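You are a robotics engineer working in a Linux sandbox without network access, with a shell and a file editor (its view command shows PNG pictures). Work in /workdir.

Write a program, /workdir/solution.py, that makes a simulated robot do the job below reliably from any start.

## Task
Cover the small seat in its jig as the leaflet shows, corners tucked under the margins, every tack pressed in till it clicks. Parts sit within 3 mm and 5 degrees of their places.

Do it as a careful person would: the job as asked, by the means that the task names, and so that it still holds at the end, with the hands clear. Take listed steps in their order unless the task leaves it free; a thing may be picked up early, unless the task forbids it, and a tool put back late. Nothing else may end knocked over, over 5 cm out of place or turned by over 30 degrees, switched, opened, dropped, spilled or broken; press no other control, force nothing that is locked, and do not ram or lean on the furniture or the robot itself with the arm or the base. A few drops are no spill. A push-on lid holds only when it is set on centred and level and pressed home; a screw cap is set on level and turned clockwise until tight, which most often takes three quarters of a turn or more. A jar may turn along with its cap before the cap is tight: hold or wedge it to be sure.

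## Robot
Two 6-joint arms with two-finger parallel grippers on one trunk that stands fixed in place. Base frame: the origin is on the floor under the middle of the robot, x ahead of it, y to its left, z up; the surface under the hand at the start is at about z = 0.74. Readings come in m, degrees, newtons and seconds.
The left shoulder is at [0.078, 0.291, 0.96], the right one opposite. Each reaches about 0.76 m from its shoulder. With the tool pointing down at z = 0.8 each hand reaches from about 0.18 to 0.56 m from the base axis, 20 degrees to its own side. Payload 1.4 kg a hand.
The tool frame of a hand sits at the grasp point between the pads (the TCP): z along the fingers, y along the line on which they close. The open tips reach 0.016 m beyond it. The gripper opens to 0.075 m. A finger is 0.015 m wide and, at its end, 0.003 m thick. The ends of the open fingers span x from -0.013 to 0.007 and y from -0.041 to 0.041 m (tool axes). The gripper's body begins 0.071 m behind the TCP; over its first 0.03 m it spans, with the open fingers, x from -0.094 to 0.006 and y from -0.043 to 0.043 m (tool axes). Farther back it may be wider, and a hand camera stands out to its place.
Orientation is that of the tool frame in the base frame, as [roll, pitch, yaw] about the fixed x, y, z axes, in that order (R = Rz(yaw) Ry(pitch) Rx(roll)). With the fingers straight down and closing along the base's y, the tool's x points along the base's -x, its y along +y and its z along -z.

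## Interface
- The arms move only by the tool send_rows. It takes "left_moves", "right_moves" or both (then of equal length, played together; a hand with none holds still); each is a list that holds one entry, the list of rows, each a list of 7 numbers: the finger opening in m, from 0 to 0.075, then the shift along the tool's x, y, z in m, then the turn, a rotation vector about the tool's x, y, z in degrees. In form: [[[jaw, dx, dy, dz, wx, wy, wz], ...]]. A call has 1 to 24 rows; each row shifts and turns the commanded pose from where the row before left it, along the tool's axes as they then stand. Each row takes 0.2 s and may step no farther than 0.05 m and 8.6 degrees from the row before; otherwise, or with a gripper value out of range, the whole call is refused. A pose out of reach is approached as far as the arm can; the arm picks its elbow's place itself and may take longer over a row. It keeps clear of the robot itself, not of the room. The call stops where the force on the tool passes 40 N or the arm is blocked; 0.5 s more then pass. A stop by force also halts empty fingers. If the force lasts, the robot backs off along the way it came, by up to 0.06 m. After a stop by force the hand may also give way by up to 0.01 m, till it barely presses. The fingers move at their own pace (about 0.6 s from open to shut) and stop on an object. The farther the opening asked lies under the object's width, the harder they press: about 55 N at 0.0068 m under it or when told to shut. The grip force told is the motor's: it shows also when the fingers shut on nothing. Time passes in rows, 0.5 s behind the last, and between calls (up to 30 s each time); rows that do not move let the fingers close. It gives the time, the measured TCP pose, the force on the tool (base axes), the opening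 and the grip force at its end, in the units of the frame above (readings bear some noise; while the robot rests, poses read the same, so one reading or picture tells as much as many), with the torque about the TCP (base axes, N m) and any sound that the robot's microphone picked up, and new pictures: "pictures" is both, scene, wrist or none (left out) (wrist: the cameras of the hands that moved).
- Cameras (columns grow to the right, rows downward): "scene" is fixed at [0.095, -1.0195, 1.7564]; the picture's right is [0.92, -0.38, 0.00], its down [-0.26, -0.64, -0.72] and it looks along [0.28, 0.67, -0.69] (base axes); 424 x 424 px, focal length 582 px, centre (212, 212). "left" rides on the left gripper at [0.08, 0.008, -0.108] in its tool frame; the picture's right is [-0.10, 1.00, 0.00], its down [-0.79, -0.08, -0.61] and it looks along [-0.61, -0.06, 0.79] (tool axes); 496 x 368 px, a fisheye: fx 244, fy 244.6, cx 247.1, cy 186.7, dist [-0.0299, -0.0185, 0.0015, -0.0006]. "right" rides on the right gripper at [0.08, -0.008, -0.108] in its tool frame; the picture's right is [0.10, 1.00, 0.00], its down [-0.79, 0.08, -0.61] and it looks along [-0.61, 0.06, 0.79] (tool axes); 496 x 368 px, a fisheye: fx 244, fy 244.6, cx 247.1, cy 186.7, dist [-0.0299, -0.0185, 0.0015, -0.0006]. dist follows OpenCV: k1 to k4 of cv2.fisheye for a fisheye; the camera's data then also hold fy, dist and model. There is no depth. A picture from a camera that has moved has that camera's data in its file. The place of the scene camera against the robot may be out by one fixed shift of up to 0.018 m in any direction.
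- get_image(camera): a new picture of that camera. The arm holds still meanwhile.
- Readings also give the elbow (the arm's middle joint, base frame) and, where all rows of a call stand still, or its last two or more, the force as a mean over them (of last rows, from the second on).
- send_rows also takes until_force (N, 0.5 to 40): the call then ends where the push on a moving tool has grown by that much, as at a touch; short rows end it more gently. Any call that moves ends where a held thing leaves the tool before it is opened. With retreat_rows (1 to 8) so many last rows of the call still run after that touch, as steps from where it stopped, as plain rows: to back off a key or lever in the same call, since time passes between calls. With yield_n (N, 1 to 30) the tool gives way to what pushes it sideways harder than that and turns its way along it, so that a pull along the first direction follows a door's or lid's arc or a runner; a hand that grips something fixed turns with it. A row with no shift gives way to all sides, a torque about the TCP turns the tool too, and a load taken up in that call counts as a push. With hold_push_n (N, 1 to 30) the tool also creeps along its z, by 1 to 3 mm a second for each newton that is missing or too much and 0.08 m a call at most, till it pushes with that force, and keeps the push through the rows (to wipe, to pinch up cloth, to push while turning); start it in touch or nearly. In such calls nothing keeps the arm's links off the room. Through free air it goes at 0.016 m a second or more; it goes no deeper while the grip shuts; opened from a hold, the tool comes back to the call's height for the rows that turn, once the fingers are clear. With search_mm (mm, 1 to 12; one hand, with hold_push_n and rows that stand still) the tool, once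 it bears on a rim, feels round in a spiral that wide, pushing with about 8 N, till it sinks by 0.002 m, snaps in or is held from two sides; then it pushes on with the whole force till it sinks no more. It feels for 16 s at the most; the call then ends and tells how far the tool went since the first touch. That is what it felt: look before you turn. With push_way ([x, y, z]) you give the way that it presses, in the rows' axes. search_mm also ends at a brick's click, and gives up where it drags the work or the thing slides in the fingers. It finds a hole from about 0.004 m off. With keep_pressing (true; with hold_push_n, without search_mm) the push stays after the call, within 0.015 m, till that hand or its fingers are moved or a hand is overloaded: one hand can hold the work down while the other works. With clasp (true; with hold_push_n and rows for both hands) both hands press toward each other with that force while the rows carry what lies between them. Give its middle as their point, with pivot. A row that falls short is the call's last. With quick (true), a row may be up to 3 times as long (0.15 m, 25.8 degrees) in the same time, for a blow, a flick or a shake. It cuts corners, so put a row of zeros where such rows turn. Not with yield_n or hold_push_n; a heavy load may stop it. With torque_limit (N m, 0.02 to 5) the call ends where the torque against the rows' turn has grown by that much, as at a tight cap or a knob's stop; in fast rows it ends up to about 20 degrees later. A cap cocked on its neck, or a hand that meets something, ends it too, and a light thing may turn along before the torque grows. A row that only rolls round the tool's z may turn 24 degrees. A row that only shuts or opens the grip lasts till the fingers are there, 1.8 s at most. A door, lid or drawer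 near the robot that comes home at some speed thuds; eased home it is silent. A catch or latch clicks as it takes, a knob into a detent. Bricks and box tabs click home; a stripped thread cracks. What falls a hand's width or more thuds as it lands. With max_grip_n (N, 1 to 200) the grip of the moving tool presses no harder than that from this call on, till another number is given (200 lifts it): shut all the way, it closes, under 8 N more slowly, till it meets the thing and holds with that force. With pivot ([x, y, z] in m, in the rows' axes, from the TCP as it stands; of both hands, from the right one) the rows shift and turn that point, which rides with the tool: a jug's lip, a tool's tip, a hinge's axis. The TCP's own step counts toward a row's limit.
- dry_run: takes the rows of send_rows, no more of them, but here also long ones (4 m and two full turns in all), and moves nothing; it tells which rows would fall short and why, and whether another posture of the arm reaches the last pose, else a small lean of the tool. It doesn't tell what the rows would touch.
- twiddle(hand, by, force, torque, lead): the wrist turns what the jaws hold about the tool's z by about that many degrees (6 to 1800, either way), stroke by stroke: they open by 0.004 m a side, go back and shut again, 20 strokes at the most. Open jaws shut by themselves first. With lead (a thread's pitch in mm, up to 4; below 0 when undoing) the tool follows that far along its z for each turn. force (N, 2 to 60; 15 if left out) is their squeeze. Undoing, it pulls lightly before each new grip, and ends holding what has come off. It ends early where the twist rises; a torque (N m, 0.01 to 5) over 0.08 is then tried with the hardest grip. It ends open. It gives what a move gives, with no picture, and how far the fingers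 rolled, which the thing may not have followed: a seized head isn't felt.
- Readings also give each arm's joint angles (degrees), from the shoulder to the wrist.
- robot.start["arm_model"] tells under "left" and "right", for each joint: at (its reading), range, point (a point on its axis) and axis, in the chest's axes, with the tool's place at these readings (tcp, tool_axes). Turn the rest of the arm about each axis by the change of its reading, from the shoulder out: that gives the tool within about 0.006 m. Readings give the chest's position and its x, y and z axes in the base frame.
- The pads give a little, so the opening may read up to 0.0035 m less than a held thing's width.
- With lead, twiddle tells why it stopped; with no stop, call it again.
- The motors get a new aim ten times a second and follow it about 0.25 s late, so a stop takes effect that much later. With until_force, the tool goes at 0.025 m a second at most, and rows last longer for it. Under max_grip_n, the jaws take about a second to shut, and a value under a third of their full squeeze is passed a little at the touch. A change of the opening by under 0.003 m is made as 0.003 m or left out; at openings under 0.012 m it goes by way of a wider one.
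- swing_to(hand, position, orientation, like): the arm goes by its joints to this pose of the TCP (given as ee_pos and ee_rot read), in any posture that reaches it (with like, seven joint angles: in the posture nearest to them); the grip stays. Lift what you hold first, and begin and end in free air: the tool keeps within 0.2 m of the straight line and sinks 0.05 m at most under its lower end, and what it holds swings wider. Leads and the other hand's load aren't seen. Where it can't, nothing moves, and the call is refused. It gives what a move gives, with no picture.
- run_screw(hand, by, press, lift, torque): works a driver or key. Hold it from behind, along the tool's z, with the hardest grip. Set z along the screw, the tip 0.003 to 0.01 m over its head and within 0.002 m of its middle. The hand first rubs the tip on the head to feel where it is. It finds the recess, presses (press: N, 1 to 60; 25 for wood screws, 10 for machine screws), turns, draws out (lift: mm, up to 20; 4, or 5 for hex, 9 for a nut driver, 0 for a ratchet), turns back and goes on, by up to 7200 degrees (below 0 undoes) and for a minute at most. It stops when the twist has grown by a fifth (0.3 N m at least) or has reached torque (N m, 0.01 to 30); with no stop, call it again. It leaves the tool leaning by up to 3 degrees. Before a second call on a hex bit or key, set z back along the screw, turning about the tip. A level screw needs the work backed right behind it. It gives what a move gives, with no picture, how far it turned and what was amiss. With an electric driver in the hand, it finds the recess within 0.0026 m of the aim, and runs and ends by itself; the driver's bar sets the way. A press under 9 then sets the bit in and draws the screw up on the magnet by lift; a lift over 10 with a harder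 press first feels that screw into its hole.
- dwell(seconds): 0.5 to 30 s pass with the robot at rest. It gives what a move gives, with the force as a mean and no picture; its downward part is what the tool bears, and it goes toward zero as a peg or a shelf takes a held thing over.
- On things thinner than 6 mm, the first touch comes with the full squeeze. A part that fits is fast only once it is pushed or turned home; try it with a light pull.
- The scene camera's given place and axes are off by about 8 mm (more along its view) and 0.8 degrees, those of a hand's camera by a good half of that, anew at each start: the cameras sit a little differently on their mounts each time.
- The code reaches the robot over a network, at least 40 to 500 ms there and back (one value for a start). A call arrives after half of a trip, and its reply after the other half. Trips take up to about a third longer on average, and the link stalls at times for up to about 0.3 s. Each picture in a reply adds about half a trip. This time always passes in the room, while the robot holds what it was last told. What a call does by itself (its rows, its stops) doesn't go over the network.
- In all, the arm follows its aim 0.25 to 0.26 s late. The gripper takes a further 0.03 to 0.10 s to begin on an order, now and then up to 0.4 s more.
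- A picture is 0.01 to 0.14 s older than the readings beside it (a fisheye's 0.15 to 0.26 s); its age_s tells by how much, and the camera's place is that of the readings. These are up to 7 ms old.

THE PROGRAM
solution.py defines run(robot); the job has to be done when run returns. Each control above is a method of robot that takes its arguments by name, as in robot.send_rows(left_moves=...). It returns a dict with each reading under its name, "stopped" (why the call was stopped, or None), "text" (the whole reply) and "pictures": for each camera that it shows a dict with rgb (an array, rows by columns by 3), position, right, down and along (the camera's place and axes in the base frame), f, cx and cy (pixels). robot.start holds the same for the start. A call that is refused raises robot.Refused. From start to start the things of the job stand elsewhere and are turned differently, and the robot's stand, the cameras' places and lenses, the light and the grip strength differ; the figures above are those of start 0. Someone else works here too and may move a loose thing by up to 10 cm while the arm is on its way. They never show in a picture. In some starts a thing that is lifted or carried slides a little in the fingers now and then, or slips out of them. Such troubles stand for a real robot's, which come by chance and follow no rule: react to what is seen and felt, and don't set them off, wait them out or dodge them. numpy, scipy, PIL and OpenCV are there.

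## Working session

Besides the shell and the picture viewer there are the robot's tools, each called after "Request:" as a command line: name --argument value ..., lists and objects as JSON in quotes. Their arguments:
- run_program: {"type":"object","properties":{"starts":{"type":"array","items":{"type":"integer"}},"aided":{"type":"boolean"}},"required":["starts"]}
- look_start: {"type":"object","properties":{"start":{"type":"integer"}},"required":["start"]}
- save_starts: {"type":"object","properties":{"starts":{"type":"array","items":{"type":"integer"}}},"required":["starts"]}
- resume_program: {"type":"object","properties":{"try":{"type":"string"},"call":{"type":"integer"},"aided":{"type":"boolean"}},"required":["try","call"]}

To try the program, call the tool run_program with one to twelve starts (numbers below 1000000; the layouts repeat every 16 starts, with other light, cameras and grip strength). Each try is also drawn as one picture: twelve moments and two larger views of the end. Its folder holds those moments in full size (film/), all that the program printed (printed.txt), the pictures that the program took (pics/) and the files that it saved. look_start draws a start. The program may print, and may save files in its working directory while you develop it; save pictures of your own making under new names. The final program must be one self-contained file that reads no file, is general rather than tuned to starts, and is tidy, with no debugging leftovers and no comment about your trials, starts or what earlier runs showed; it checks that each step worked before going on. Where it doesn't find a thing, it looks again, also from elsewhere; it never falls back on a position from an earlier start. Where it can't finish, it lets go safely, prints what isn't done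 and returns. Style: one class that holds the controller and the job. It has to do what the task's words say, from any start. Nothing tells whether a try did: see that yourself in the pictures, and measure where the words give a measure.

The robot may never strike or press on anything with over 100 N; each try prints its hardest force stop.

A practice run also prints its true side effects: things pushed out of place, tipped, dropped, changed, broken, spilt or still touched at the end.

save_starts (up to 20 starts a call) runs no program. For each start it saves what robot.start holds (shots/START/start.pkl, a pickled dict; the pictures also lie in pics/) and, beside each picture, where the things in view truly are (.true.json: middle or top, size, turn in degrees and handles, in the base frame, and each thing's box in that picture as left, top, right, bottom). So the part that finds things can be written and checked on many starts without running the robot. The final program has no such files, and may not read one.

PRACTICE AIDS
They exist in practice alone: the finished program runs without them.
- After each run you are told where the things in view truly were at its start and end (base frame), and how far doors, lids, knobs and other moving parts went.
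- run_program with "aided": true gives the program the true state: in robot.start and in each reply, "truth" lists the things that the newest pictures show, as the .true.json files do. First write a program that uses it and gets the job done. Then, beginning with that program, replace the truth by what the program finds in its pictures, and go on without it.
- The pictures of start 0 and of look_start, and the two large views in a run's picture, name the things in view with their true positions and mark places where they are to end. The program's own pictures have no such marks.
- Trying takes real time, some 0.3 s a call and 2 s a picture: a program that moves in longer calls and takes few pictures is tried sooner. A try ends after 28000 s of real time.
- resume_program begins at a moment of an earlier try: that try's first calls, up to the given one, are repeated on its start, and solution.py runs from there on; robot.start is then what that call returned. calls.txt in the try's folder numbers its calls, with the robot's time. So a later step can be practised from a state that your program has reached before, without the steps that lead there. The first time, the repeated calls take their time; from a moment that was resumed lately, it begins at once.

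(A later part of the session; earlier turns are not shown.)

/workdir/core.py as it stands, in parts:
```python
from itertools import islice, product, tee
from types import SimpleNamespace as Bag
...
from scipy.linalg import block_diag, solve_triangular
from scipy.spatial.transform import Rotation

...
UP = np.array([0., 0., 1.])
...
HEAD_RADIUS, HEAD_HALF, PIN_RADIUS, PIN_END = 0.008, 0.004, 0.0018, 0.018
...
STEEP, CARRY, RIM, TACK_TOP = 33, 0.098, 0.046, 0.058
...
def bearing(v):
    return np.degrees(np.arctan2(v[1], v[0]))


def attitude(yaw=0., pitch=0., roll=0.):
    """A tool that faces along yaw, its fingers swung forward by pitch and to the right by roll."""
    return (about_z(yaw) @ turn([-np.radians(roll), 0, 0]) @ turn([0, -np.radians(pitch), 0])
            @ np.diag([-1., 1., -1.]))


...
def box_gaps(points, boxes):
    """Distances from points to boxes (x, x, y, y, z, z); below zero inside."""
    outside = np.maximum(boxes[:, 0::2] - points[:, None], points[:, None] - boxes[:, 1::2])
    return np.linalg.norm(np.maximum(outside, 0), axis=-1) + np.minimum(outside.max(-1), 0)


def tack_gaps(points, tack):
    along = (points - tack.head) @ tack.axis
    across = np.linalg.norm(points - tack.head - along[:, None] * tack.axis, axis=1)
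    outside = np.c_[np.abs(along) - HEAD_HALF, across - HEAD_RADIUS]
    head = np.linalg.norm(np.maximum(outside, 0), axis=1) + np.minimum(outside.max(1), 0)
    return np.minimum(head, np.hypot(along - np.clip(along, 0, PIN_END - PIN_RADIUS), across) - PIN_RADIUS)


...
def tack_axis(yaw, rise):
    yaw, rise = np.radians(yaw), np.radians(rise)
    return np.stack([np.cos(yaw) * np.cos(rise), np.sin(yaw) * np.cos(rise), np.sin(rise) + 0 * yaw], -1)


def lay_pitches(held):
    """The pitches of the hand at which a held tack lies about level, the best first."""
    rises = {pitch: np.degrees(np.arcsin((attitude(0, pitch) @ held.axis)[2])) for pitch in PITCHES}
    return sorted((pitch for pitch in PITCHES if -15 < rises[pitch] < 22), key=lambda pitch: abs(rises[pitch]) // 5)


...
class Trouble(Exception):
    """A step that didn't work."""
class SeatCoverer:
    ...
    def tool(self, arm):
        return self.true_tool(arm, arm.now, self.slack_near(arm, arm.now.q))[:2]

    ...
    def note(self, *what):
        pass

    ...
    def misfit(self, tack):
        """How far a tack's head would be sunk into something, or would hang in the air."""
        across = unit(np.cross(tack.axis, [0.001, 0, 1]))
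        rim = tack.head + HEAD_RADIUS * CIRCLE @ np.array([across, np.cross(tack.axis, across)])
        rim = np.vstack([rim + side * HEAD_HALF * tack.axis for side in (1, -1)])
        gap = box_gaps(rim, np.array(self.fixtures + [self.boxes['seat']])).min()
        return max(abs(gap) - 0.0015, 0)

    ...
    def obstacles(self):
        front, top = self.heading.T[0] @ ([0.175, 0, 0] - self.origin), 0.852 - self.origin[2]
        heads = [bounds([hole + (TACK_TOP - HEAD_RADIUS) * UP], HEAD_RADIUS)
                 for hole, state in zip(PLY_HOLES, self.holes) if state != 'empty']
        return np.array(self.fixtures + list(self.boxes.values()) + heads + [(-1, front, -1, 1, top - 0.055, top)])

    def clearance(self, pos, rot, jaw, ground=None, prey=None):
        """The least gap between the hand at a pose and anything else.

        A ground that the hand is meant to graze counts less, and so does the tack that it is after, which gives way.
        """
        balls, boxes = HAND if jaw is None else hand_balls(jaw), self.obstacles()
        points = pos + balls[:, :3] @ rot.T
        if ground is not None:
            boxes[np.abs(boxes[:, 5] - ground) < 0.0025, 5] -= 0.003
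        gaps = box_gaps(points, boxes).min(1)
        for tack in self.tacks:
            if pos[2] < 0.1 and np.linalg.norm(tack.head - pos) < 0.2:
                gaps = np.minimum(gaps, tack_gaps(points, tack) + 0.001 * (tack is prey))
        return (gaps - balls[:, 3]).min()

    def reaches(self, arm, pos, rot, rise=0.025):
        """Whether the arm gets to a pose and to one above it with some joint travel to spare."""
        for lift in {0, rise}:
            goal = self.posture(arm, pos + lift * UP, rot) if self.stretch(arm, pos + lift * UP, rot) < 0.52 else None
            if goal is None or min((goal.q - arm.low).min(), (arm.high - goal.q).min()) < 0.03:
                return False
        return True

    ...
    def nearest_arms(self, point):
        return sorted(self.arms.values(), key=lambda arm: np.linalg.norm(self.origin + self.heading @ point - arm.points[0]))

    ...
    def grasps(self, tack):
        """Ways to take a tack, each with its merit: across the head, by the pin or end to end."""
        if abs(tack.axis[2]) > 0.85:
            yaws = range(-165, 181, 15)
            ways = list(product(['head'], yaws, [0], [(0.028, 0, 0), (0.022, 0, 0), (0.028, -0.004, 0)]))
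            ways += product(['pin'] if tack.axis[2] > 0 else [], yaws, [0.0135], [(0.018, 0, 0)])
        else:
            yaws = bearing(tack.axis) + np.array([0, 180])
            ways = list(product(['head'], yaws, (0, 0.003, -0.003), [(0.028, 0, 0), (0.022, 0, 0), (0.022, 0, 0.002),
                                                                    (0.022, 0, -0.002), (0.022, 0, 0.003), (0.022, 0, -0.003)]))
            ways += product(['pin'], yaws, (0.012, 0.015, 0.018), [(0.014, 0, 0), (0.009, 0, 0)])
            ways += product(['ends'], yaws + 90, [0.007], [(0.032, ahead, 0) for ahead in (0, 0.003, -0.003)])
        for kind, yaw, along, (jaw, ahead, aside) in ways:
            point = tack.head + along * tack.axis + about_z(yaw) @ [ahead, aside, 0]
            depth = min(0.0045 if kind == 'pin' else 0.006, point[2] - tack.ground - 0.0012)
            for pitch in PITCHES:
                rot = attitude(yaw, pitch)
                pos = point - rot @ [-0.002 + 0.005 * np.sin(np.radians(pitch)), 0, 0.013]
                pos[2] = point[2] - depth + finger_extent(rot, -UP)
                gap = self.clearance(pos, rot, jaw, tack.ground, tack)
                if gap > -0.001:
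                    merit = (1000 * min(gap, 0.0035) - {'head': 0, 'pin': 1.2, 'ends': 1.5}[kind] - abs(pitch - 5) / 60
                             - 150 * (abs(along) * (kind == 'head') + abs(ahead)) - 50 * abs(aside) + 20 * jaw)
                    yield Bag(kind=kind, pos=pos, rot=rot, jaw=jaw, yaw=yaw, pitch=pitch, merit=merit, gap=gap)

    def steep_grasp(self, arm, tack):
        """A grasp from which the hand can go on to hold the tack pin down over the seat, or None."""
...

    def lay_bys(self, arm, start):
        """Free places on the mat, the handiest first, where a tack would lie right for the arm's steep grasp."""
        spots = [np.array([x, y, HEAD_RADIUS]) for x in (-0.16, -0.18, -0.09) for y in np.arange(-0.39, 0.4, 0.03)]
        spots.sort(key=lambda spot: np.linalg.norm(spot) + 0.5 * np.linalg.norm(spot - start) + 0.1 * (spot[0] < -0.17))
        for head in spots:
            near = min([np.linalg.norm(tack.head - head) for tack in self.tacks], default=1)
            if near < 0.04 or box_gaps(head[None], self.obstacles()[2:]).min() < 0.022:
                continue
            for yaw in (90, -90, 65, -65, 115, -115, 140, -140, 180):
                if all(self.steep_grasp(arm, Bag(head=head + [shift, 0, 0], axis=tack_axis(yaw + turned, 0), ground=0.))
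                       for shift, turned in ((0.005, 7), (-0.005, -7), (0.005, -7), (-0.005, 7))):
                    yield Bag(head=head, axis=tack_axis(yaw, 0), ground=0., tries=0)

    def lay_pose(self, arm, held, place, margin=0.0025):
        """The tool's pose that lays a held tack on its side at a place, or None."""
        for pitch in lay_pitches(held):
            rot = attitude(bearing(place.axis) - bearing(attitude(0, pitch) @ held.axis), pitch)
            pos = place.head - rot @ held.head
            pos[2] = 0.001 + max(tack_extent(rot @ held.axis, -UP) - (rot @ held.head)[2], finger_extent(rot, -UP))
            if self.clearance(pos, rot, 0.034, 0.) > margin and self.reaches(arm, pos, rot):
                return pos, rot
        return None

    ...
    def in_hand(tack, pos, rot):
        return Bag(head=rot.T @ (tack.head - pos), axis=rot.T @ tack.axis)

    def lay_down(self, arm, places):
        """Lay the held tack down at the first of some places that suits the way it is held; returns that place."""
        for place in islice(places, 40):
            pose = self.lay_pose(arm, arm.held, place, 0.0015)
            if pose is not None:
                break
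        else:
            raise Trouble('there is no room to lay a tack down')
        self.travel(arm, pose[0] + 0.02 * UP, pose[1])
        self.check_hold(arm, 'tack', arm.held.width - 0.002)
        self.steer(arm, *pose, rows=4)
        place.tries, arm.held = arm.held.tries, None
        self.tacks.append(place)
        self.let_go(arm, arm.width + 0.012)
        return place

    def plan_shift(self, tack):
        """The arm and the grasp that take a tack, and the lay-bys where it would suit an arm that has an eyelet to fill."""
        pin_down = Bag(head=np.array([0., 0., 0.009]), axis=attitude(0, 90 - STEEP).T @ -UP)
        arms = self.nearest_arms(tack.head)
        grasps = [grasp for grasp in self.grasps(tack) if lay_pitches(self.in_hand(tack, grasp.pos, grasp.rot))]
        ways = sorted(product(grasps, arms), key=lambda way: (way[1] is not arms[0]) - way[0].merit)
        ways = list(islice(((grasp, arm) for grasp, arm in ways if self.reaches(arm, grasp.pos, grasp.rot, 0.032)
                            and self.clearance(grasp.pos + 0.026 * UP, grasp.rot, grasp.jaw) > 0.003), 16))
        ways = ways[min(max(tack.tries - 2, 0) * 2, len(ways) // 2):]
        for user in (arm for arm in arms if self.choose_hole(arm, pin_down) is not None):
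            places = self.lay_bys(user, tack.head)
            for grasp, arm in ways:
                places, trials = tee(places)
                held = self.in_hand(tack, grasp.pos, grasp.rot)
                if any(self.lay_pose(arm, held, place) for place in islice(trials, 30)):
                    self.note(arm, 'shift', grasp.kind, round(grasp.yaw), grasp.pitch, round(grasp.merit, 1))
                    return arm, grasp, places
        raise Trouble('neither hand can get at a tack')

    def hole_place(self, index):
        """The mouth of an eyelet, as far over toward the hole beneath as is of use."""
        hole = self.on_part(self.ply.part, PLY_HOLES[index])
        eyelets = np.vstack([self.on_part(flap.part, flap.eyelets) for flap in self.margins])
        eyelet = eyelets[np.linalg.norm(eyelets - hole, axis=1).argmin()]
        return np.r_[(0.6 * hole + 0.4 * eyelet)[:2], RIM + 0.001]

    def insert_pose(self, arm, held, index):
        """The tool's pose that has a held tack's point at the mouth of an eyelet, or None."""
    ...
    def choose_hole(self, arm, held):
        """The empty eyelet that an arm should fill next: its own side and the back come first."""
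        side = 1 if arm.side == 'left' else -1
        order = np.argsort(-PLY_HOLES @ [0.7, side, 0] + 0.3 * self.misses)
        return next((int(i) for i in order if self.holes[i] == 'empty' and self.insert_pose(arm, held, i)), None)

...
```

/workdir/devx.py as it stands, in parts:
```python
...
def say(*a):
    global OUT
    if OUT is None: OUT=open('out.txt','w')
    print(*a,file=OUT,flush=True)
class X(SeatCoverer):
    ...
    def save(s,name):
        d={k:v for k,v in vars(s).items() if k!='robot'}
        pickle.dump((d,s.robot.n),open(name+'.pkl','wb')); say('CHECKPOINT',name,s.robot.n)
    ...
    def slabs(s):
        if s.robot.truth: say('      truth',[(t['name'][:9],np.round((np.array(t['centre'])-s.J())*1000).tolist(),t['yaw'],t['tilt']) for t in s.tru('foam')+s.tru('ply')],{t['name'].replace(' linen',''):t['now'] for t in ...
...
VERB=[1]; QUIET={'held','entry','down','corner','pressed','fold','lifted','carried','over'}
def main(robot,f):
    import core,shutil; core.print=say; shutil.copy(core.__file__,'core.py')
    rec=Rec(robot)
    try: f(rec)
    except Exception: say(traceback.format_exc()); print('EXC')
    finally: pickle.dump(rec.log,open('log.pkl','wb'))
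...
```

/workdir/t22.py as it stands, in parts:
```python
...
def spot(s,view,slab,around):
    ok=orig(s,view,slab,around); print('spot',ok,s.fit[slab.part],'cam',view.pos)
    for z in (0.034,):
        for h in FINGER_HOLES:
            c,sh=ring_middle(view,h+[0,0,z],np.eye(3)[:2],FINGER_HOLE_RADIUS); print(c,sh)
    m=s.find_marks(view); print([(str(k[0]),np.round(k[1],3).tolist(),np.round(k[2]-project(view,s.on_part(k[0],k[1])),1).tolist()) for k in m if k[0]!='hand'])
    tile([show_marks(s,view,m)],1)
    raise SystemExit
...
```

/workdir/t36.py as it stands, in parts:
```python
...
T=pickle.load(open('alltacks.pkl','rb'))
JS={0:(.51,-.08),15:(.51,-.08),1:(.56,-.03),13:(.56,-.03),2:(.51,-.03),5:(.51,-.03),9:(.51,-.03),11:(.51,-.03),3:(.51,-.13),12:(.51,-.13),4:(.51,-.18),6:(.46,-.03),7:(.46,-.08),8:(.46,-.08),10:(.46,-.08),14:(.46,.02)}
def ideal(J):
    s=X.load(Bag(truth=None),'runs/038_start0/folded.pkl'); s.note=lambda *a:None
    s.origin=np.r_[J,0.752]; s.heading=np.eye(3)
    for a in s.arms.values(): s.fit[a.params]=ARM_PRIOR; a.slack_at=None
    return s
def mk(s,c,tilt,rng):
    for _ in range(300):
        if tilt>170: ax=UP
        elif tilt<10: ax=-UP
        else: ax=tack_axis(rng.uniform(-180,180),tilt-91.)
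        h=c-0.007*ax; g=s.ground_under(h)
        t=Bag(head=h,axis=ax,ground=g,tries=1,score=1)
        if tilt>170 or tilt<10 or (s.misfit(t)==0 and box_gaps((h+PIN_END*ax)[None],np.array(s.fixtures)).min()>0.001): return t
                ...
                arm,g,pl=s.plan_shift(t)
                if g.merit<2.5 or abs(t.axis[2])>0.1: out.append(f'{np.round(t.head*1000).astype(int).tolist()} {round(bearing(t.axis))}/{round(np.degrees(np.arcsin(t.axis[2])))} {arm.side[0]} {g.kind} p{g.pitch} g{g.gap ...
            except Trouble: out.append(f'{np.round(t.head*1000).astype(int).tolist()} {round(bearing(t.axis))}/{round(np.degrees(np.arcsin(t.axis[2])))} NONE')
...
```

```bash
cd /workdir && python - <<'E'
s=open('core.py').read()
a=s.index('    def lay_bys(self'); b=s.index('    def lay_pose(self')
s=s[:a]+'''    def lay_bys(self, arm, start):
        """Free places on the mat, the handiest first, where a tack would lie right for the arm's steep grasp."""
        spots = [np.array([x, y, HEAD_RADIUS]) for x in (-0.16, -0.18, -0.09) for y in np.arange(-0.42, 0.43, 0.03)]
        spots.sort(key=lambda spot: np.linalg.norm(spot) + 0.5 * np.linalg.norm(spot - start) + 0.1 * (spot[0] < -0.17))
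        yaws = np.arange(-133, 134, 7)
        for head in spots:
            near = min([np.linalg.norm(tack.head - head) for tack in self.tacks], default=1)
            if near < 0.04 or box_gaps(head[None], self.obstacles()[2:]).min() < 0.022:
                continue
            suits = [all(self.steep_grasp(arm, Bag(head=head + [shift, 0, 0], axis=tack_axis(yaw, 0), ground=0.))
                         for shift in (0.005, -0.005)) for yaw in yaws]
            leeway = distance_transform_cdt(np.r_[False, suits, False])[1:-1]
            for k in [k for k in np.argsort(-leeway) if leeway[k] > 1][:4]:
                yield Bag(head=head, axis=tack_axis(yaws[k], 0), ground=0., tries=0)

'''+s[b:]
s=s.replace("from scipy.spatial.transform import Rotation","from scipy.ndimage import distance_transform_cdt\nfrom scipy.spatial.transform import Rotation")
old=s[s.index("        for user in (arm for arm in arms if self.choose_hole(arm, pin_down)"):s.index("    def hole_place(self")]
new='''        everyone, self.tacks = self.tacks, [other for other in self.tacks if other is not tack]
        try:
            for user in (arm for arm in arms if self.choose_hole(arm, pin_down) is not None):
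                places = self.lay_bys(user, tack.head)
                for grasp, arm in ways:
                    places, trials = tee(places)
                    held = self.in_hand(tack, grasp.pos, grasp.rot)
                    if any(self.lay_pose(arm, held, place) for place in islice(trials, 40)):
                        self.note(arm, 'shift', grasp.kind, round(grasp.yaw), grasp.pitch, round(grasp.merit, 1))
                        return arm, grasp, places
        finally:
            self.tacks = everyone
        raise Trouble('neither hand can get at a tack')

'''
s=s.replace(old,new)
open('core.py','w').write(s)
E
(time python t36.py 0) > a1.txt 2>&1 & (time python t36.py 1) > a2.txt 2>&1; wait; cat a1.txt a2.txt
```

```text
0 10 [-223,56,-8] 0/90 r pin p47 g3.2
2 10 [-221,138,-4] 83/16 r ends p15 g2.9 | [-144,260,21] -180/-90 l head p-30 g4.2 | [-173,-210,8] -135/0 r pin p15 g3.7 | [-156,-182,8] 61/0 r pin p15 g3.6
4 10 [-226,269,-3] -42/12 l head p15 g2.0 | [-225,-128,-4] 68/0 r head p0 g2.0 | [-225,-315,-8] 0/90 r pin p-30 g4.2
6 10 
8 10 [-208, 65, 8] 140/0 NONE | [-114, -346, 8] -94/0 NONE
10 10 [-226,-136,-8] 0/90 r pin p-30 g4.3 | [-222,-248,-4] -147/0 r pin p0 g1.6
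12 10 [-168,297,8] 159/0 l pin p15 g3.7 | [-169,-202,8] -142/0 r pin p15 g3.7
14 10 [-218,386,-4] 164/0 l pin p0 g1.6 | [-166,335,8] 93/0 l pin p15 g1.5

real	0m56.070s
user	0m55.790s
sys	0m0.116s
1 10 [-217,111,-4] 162/0 l pin p15 g3.7 | [-147,444,8] -28/0 l pin p0 g3.5 | [-219,-397,-4] 91/0 r ends p30 g2.7
3 10 [-220,297,-4] -132/0 l pin p0 g4.0 | [-155,460,-8] 0/90 l head p40 g4.2 | [-231,-274,-8] 0/90 r head p-30 g4.2
5 10 [-219,414,-4] 173/0 l pin p0 g1.6 | [-55,450,-4] 15/0 l pin p0 g4.0 | [-220,-164,-8] 0/90 r pin p40 g1.7 | [-167,-324,8] -122/0 r pin p0 g4.0
7 10 [-222,-350,-4] 51/0 r head p30 g-0.3
9 10 [-117,291,8] 122/0 l head p-15 g2.6 | [-212,-259,8] 103/0 r pin p0 g3.5 | [-220,-427,-4] 109/0 r pin p15 g3.6
11 10 [-220,256,-4] 130/0 l pin p15 g3.7
13 10 [-171,-351,8] -126/0 r pin p0 g4.0
15 10 [-215,158,-4] -171/0 l pin p0 g1.6

real	0m58.087s
user	0m57.390s
sys	0m0.092s
```

```bash
cd /workdir && cat > t39.py <<'E'
from t36 import *
rng=np.random.default_rng(0)
L=8
s=ideal(JS[L]); s.tacks=[t for t in (mk(s,c,tilt,rng) for c,yaw,tilt in T[L]) if t]
print([np.round(t.head*1000).astype(int).tolist() for t in s.tacks])
for h,yaw in (([-208,65,8],140),([-114,-346,8],-94)):
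    t=min(s.tacks,key=lambda t:np.linalg.norm(t.head-np.array(h)/1000)); t.head=np.array(h)/1000; t.axis=tack_axis(yaw,0)
    G=list(s.grasps(t)); print(len(G))
    for arm in s.arms.values():
        ok=[g for g in G if s.reaches(arm,g.pos,g.rot,0.032)]
        ok2=[g for g in ok if s.clearance(g.pos + 0.026 * UP, g.rot, g.jaw) > 0.003]
        print(arm.side,len(ok),len(ok2),sorted({(g.kind,round(g.yaw),g.pitch) for g in ok2}))
        print('  laybys',[(np.round(p.head[:2]*1000).astype(int).tolist(),round(bearing(p.axis))) for p in s.lay_bys(arm,t.head)])
E
python t39.py
```

```text
[[-165, 55, 8], [-214, 76, 8], [-180, 412, 8], [-98, 214, 8], [-100, 340, 8], [-197, -60, 8], [-186, -419, 8], [-115, -360, 8], [-123, -394, 8], [-104, -267, 8]]
80
left 45 45 [('ends', 230, 30), ('ends', 230, 40), ('ends', 230, 47), ('ends', 410, -15), ('ends', 410, 0), ('head', 320, -15), ('head', 320, 0), ('pin', 320, -15), ('pin', 320, 0)]
  laybys [([-90, 390], -91), ([-90, 390], -98), ([-90, 390], -84), ([-90, 390], -105), ([-90, 420], -91), ([-90, 420], -84), ([-90, 420], -98), ([-90, 420], -77)]
right 71 71 [('ends', 410, -15), ('ends', 410, 0), ('head', 140, 15), ('head', 140, 30), ('head', 320, -15), ('head', 320, 0), ('pin', 140, 30), ('pin', 320, -15), ('pin', 320, 0)]
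  laybys [([-160, -150], -70), ([-160, -150], -77), ([-160, -150], -63), ([-90, -420], 56), ([-90, -420], 63), ([-90, -420], 70), ([-90, -420], 49)]
328
left 0 0 []
  laybys [([-90, 390], -91), ([-90, 390], -98), ([-90, 390], -84), ([-90, 390], -105), ([-90, 420], -91), ([-90, 420], -84), ([-90, 420], -98), ([-90, 420], -77)]
right 242 242 [('ends', -4, -30), ('ends', -4, -15), ('ends', -4, 0), ('ends', -4, 15), ('ends', -4, 30), ('ends', -4, 40), ('ends', -4, 47), ('head', -94, -15), ('head', -94, 0), ('head', -94, 15), ('head', -94, 30), ('head', -94, 40), ('head', -94, 47), ('head', 86, -30), ('head', 86, -15), ('head', 86, 0), ('head', 86, 15), ('pin', -94, -15), ('pin', -94, 0), ('pin', -94, 15), ('pin', -94, 30), ('pin', -94, 40), ('pin', -94, 47), ('pin', 86, -30), ('pin', 86, -15), ('pin', 86, 0), ('pin', 86, 15)]
  laybys [([-160, -150], -70), ([-160, -150], -77), ([-160, -150], -63), ([-90, -420], 56), ([-90, -420], 63), ([-90, -420], 70), ([-90, -420], 49)]
```

```bash
cd /workdir && python - <<'E'
s=open('core.py').read()
a=s.index('    def lay_bys(self'); b=s.index('    def lay_pose(self')
s=s[:a]+'''    def lay_bys(self, arm, start):
        """Free places on the mat, the handiest first, where a tack would lie right for an arm's steep grasp.

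        With no arm named, the tack may lie any way.
        """
        spots = [np.array([x, y, HEAD_RADIUS]) for x in (-0.16, -0.18, -0.09) for y in np.arange(-0.42, 0.43, 0.03)]
        spots.sort(key=lambda spot: np.linalg.norm(spot) + 0.5 * np.linalg.norm(spot - start) + 0.1 * (spot[0] < -0.17))
        for head in spots:
            near = min([np.linalg.norm(tack.head - head) for tack in self.tacks], default=1)
            if near < 0.04 or box_gaps(head[None], self.obstacles()[2:]).min() < 0.022:
                continue
            yaws = np.arange(-133, 134, 7) if arm else np.array([90, -90, 45, -45, 135, -135])
            if arm:
                suits = [all(self.steep_grasp(arm, Bag(head=head + [shift, 0, 0], axis=tack_axis(yaw, 0), ground=0.))
                             for shift in (0.005, -0.005)) for yaw in yaws]
                leeway = distance_transform_cdt(np.r_[False, suits, False])[1:-1]
                yaws = [yaws[k] for k in np.argsort(-leeway) if leeway[k] > 1][:4]
            for yaw in yaws:
                yield Bag(head=head, axis=tack_axis(yaw, 0), ground=0., tries=0)

'''+s[b:]
a=s.index('    def plan_shift(self'); b=s.index('    def hole_place(self')
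s=s[:a]+'''    def plan_shift(self, tack):
        """The arm and the grasp that take a tack, and lay-bys for it: if it can be, those of an arm with eyelets to fill."""
        pin_down = Bag(head=np.array([0., 0., 0.009]), axis=attitude(0, 90 - STEEP).T @ -UP)
        arms = self.nearest_arms(tack.head)
        grasps = {(grasp.kind, grasp.yaw, grasp.pitch): grasp
                  for grasp in sorted(self.grasps(tack), key=lambda grasp: grasp.merit)
                  if lay_pitches(self.in_hand(tack, grasp.pos, grasp.rot))}
        ways = sorted(product(grasps.values(), arms), key=lambda way: (way[1] is not arms[0]) - way[0].merit)
        ways = list(islice(((grasp, arm) for grasp, arm in ways if self.reaches(arm, grasp.pos, grasp.rot, 0.032)
                            and self.clearance(grasp.pos + 0.026 * UP, grasp.rot, grasp.jaw) > 0.003), 24))
        ways = ways[min(max(tack.tries - 2, 0), len(ways) // 2):]
        users = [arm for arm in arms if self.choose_hole(arm, pin_down) is not None]
        everyone, self.tacks = self.tacks, [other for other in self.tacks if other is not tack]
        try:
            for user in users + [None]:
                places = self.lay_bys(user, tack.head)
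                for grasp, arm in ways:
                    places, trials = tee(places)
                    held = self.in_hand(tack, grasp.pos, grasp.rot)
                    if any(self.lay_pose(arm, held, place) for place in islice(trials, 40)):
                        self.note(arm, 'shift', grasp.kind, round(grasp.yaw), grasp.pitch, round(grasp.merit, 1), user and user.side)
                        return arm, grasp, places
        finally:
            self.tacks = everyone
        raise Trouble('neither hand can get at a tack')

'''+s[b:]
s=s.replace('''        for place in islice(places, 40):
            pose = self.lay_pose(arm, arm.held, place, 0.0015)''','''        for place in chain(islice(places, 40), self.lay_bys(None, self.tool(arm)[0])):
            pose = self.lay_pose(arm, arm.held, place, 0.0015)''')
s=s.replace("from itertools import islice","from itertools import chain, islice")
open('core.py','w').write(s)
s=open('t36.py').read()
s=s.replace("s.note=lambda *a:None","s.note=lambda *a:setattr(s,'last',a[-1])")
s=s.replace("if g.merit<2.5 or abs(t.axis[2])>0.1:","if g.gap<0.0015 or s.last is None or time.time()-t0>3:").replace("g{g.gap*1000:.1f}'","g{g.gap*1000:.1f} {s.last} {time.time()-t0:.0f}s'")
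open('t36.py','w').write(s)
E
(python t36.py 0;python t36.py 2) > a1.txt 2>&1 & (python t36.py 1;python t36.py 3) > a2.txt 2>&1; wait; cat a1.txt a2.txt
```

```text
0 10 
2 10 
4 10 
6 10 
8 10 [-114,-346,8] -94/0 r head p0 g4.3 None 3s
10 10 
12 10 
14 10 [-166,335,8] 93/0 l pin p15 g1.5 left 0s
0 10 
2 10 
4 10 
6 10 
8 10 
10 10 
12 10 
14 10 [-166,335,8] 90/0 l pin p0 g0.8 left 0s
1 10 
3 10 [-231,243,-4] -35/0 r head p30 g3.7 left 4s
5 10 
7 10 [-222,-350,-4] 51/0 r head p30 g-0.3 right 1s
9 10 
11 10 
13 10 
15 10 
1 10 
3 10 
5 10 [-43,448,-4] 141/0 l pin p0 g0.8 left 0s
7 10 [-220, -338, -4] -73/0 NONE
9 10 [-228,-416,-4] -38/0 r head p15 g1.4 right 0s
11 10 
13 10 
15 10 
```

```bash
cd /workdir && cat > t39.py <<'E'
from t36 import *
rng=np.random.default_rng(0)
L=7
s=ideal(JS[L]); s.tacks=[t for t in (mk(s,c,tilt,rng) for c,yaw,tilt in T[L]) if t]
print([np.round(t.head*1000).astype(int).tolist() for t in s.tacks])
t=min(s.tacks,key=lambda t:np.linalg.norm(t.head-np.array([-220,-338,0])/1000))
for x in (-0.2185,-0.221,-0.225):
  out=[]
  for yaw in range(-180,180,20):
    t.head=np.array([x,-0.338,-0.004]); t.axis=tack_axis(yaw,0)
    if s.misfit(t)>0 or box_gaps((t.head+PIN_END*t.axis)[None],np.array(s.fixtures)).min()<0.001: continue
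    try:
        arm,g,pl=s.plan_shift(t); out.append(f'{yaw}:{g.kind}/{g.pitch}/{g.gap*1000:.1f}')
    except Trouble: out.append(f'{yaw}:NONE({len(list(s.grasps(t)))})')
  print(x,' '.join(out))
E
python t39.py
```

```text
[[-109, 221, 8], [-196, 144, 8], [-187, 307, 8], [-180, 251, 8], [-117, 413, 8], [-110, -191, 8], [-219, -352, -4], [-161, 19, 8], [-183, -100, 8], [-114, -284, 8]]
-0.2185 -180:pin/0/1.6 -160:pin/0/1.6 -140:pin/0/1.6 -120:pin/30/3.9 -100:pin/15/2.6 -80:NONE(0) 80:NONE(0) 100:pin/30/3.2 120:pin/0/1.1 140:pin/0/1.6 160:pin/0/1.6
-0.221 -180:pin/0/1.6 -160:pin/0/1.6 -140:pin/0/1.6 -120:pin/40/3.6 -100:pin/30/3.7 -80:head/15/-0.8 -60:NONE(0) 60:NONE(0) 80:pin/15/0.5 100:pin/15/3.6 120:pin/0/1.6 140:pin/0/1.6 160:pin/0/1.6
-0.225 -180:head/0/2.0 -160:pin/0/1.6 -140:pin/0/1.6 -120:pin/40/3.6 -100:pin/30/4.8 -80:head/15/2.2 -60:head/0/-0.5 -40:head/0/-0.5 40:head/0/-0.5 60:head/30/1.3 80:pin/15/3.1 100:head/15/2.2 120:pin/0/1.6 140:pin/0/1.6 160:pin/0/1.6
```

```bash
cd /workdir && python - <<'E'
s=open('core.py').read()
s=s.replace('''                gaps = np.minimum(gaps, tack_gaps(points, tack) + 0.001 * (tack is prey))
''','''                near = tack_gaps(points, tack)
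                gaps = np.minimum(gaps, np.maximum(near + 0.001, near / 4) if tack is prey else near)
''')
s=s.replace('''            ways = list(product(['head'], yaws, (0, 0.003, -0.003), [(0.028, 0, 0), (0.022, 0, 0), (0.022, 0, 0.002),
                                                                    (0.022, 0, -0.002), (0.022, 0, 0.003), (0.022, 0, -0.003)]))
''','''            jaws = [(0.028, 0, 0)] + [(0.022, 0, aside) for aside in (0, 0.002, -0.002, 0.0035, -0.0035, 0.005, -0.005)]
            ways = list(product(['head'], yaws, (0, 0.003, -0.003), jaws))
''')
open('core.py','w').write(s)
E
python t39.py
cat > solution.py <<'E'
import sys; sys.path.insert(0,'/workdir')
from devx import *
import time
class Y(X):
    def prepare(s): X.prepare(s); s.slabs(); s.save('folded')
def job(r):
    s=Y(r); VERB[0]=0
    try: s.run()
    finally: say(s.holes,'cpu',round(time.process_time()),'t',s.reply['time_s']); s.save('end')
def run(robot): main(robot,job)
E
```

```text
[[-109, 221, 8], [-196, 144, 8], [-187, 307, 8], [-180, 251, 8], [-117, 413, 8], [-110, -191, 8], [-219, -352, -4], [-161, 19, 8], [-183, -100, 8], [-114, -284, 8]]
-0.2185 -180:pin/0/1.6 -160:pin/0/1.6 -140:pin/0/1.6 -120:pin/30/3.9 -100:pin/15/2.6 -80:head/15/-0.8 80:NONE(6) 100:pin/30/3.2 120:pin/0/1.1 140:pin/0/1.6 160:pin/0/1.6
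-0.221 -180:pin/0/1.6 -160:pin/0/1.6 -140:pin/0/1.6 -120:pin/40/3.6 -100:pin/30/3.7 -80:head/15/0.2 -60:head/0/-0.8 60:head/30/-0.3 80:head/30/-0.1 100:pin/15/3.6 120:pin/0/1.6 140:pin/0/1.6 160:pin/0/1.6
-0.225 -180:head/0/2.0 -160:pin/0/1.6 -140:pin/0/1.6 -120:pin/40/3.6 -100:head/30/2.4 -80:pin/30/3.5 -60:head/0/0.3 -40:head/0/-0.5 40:head/0/-0.5 60:head/30/1.3 80:head/30/2.4 100:pin/15/3.1 120:pin/0/1.6 140:pin/0/1.6 160:pin/0/1.6
```

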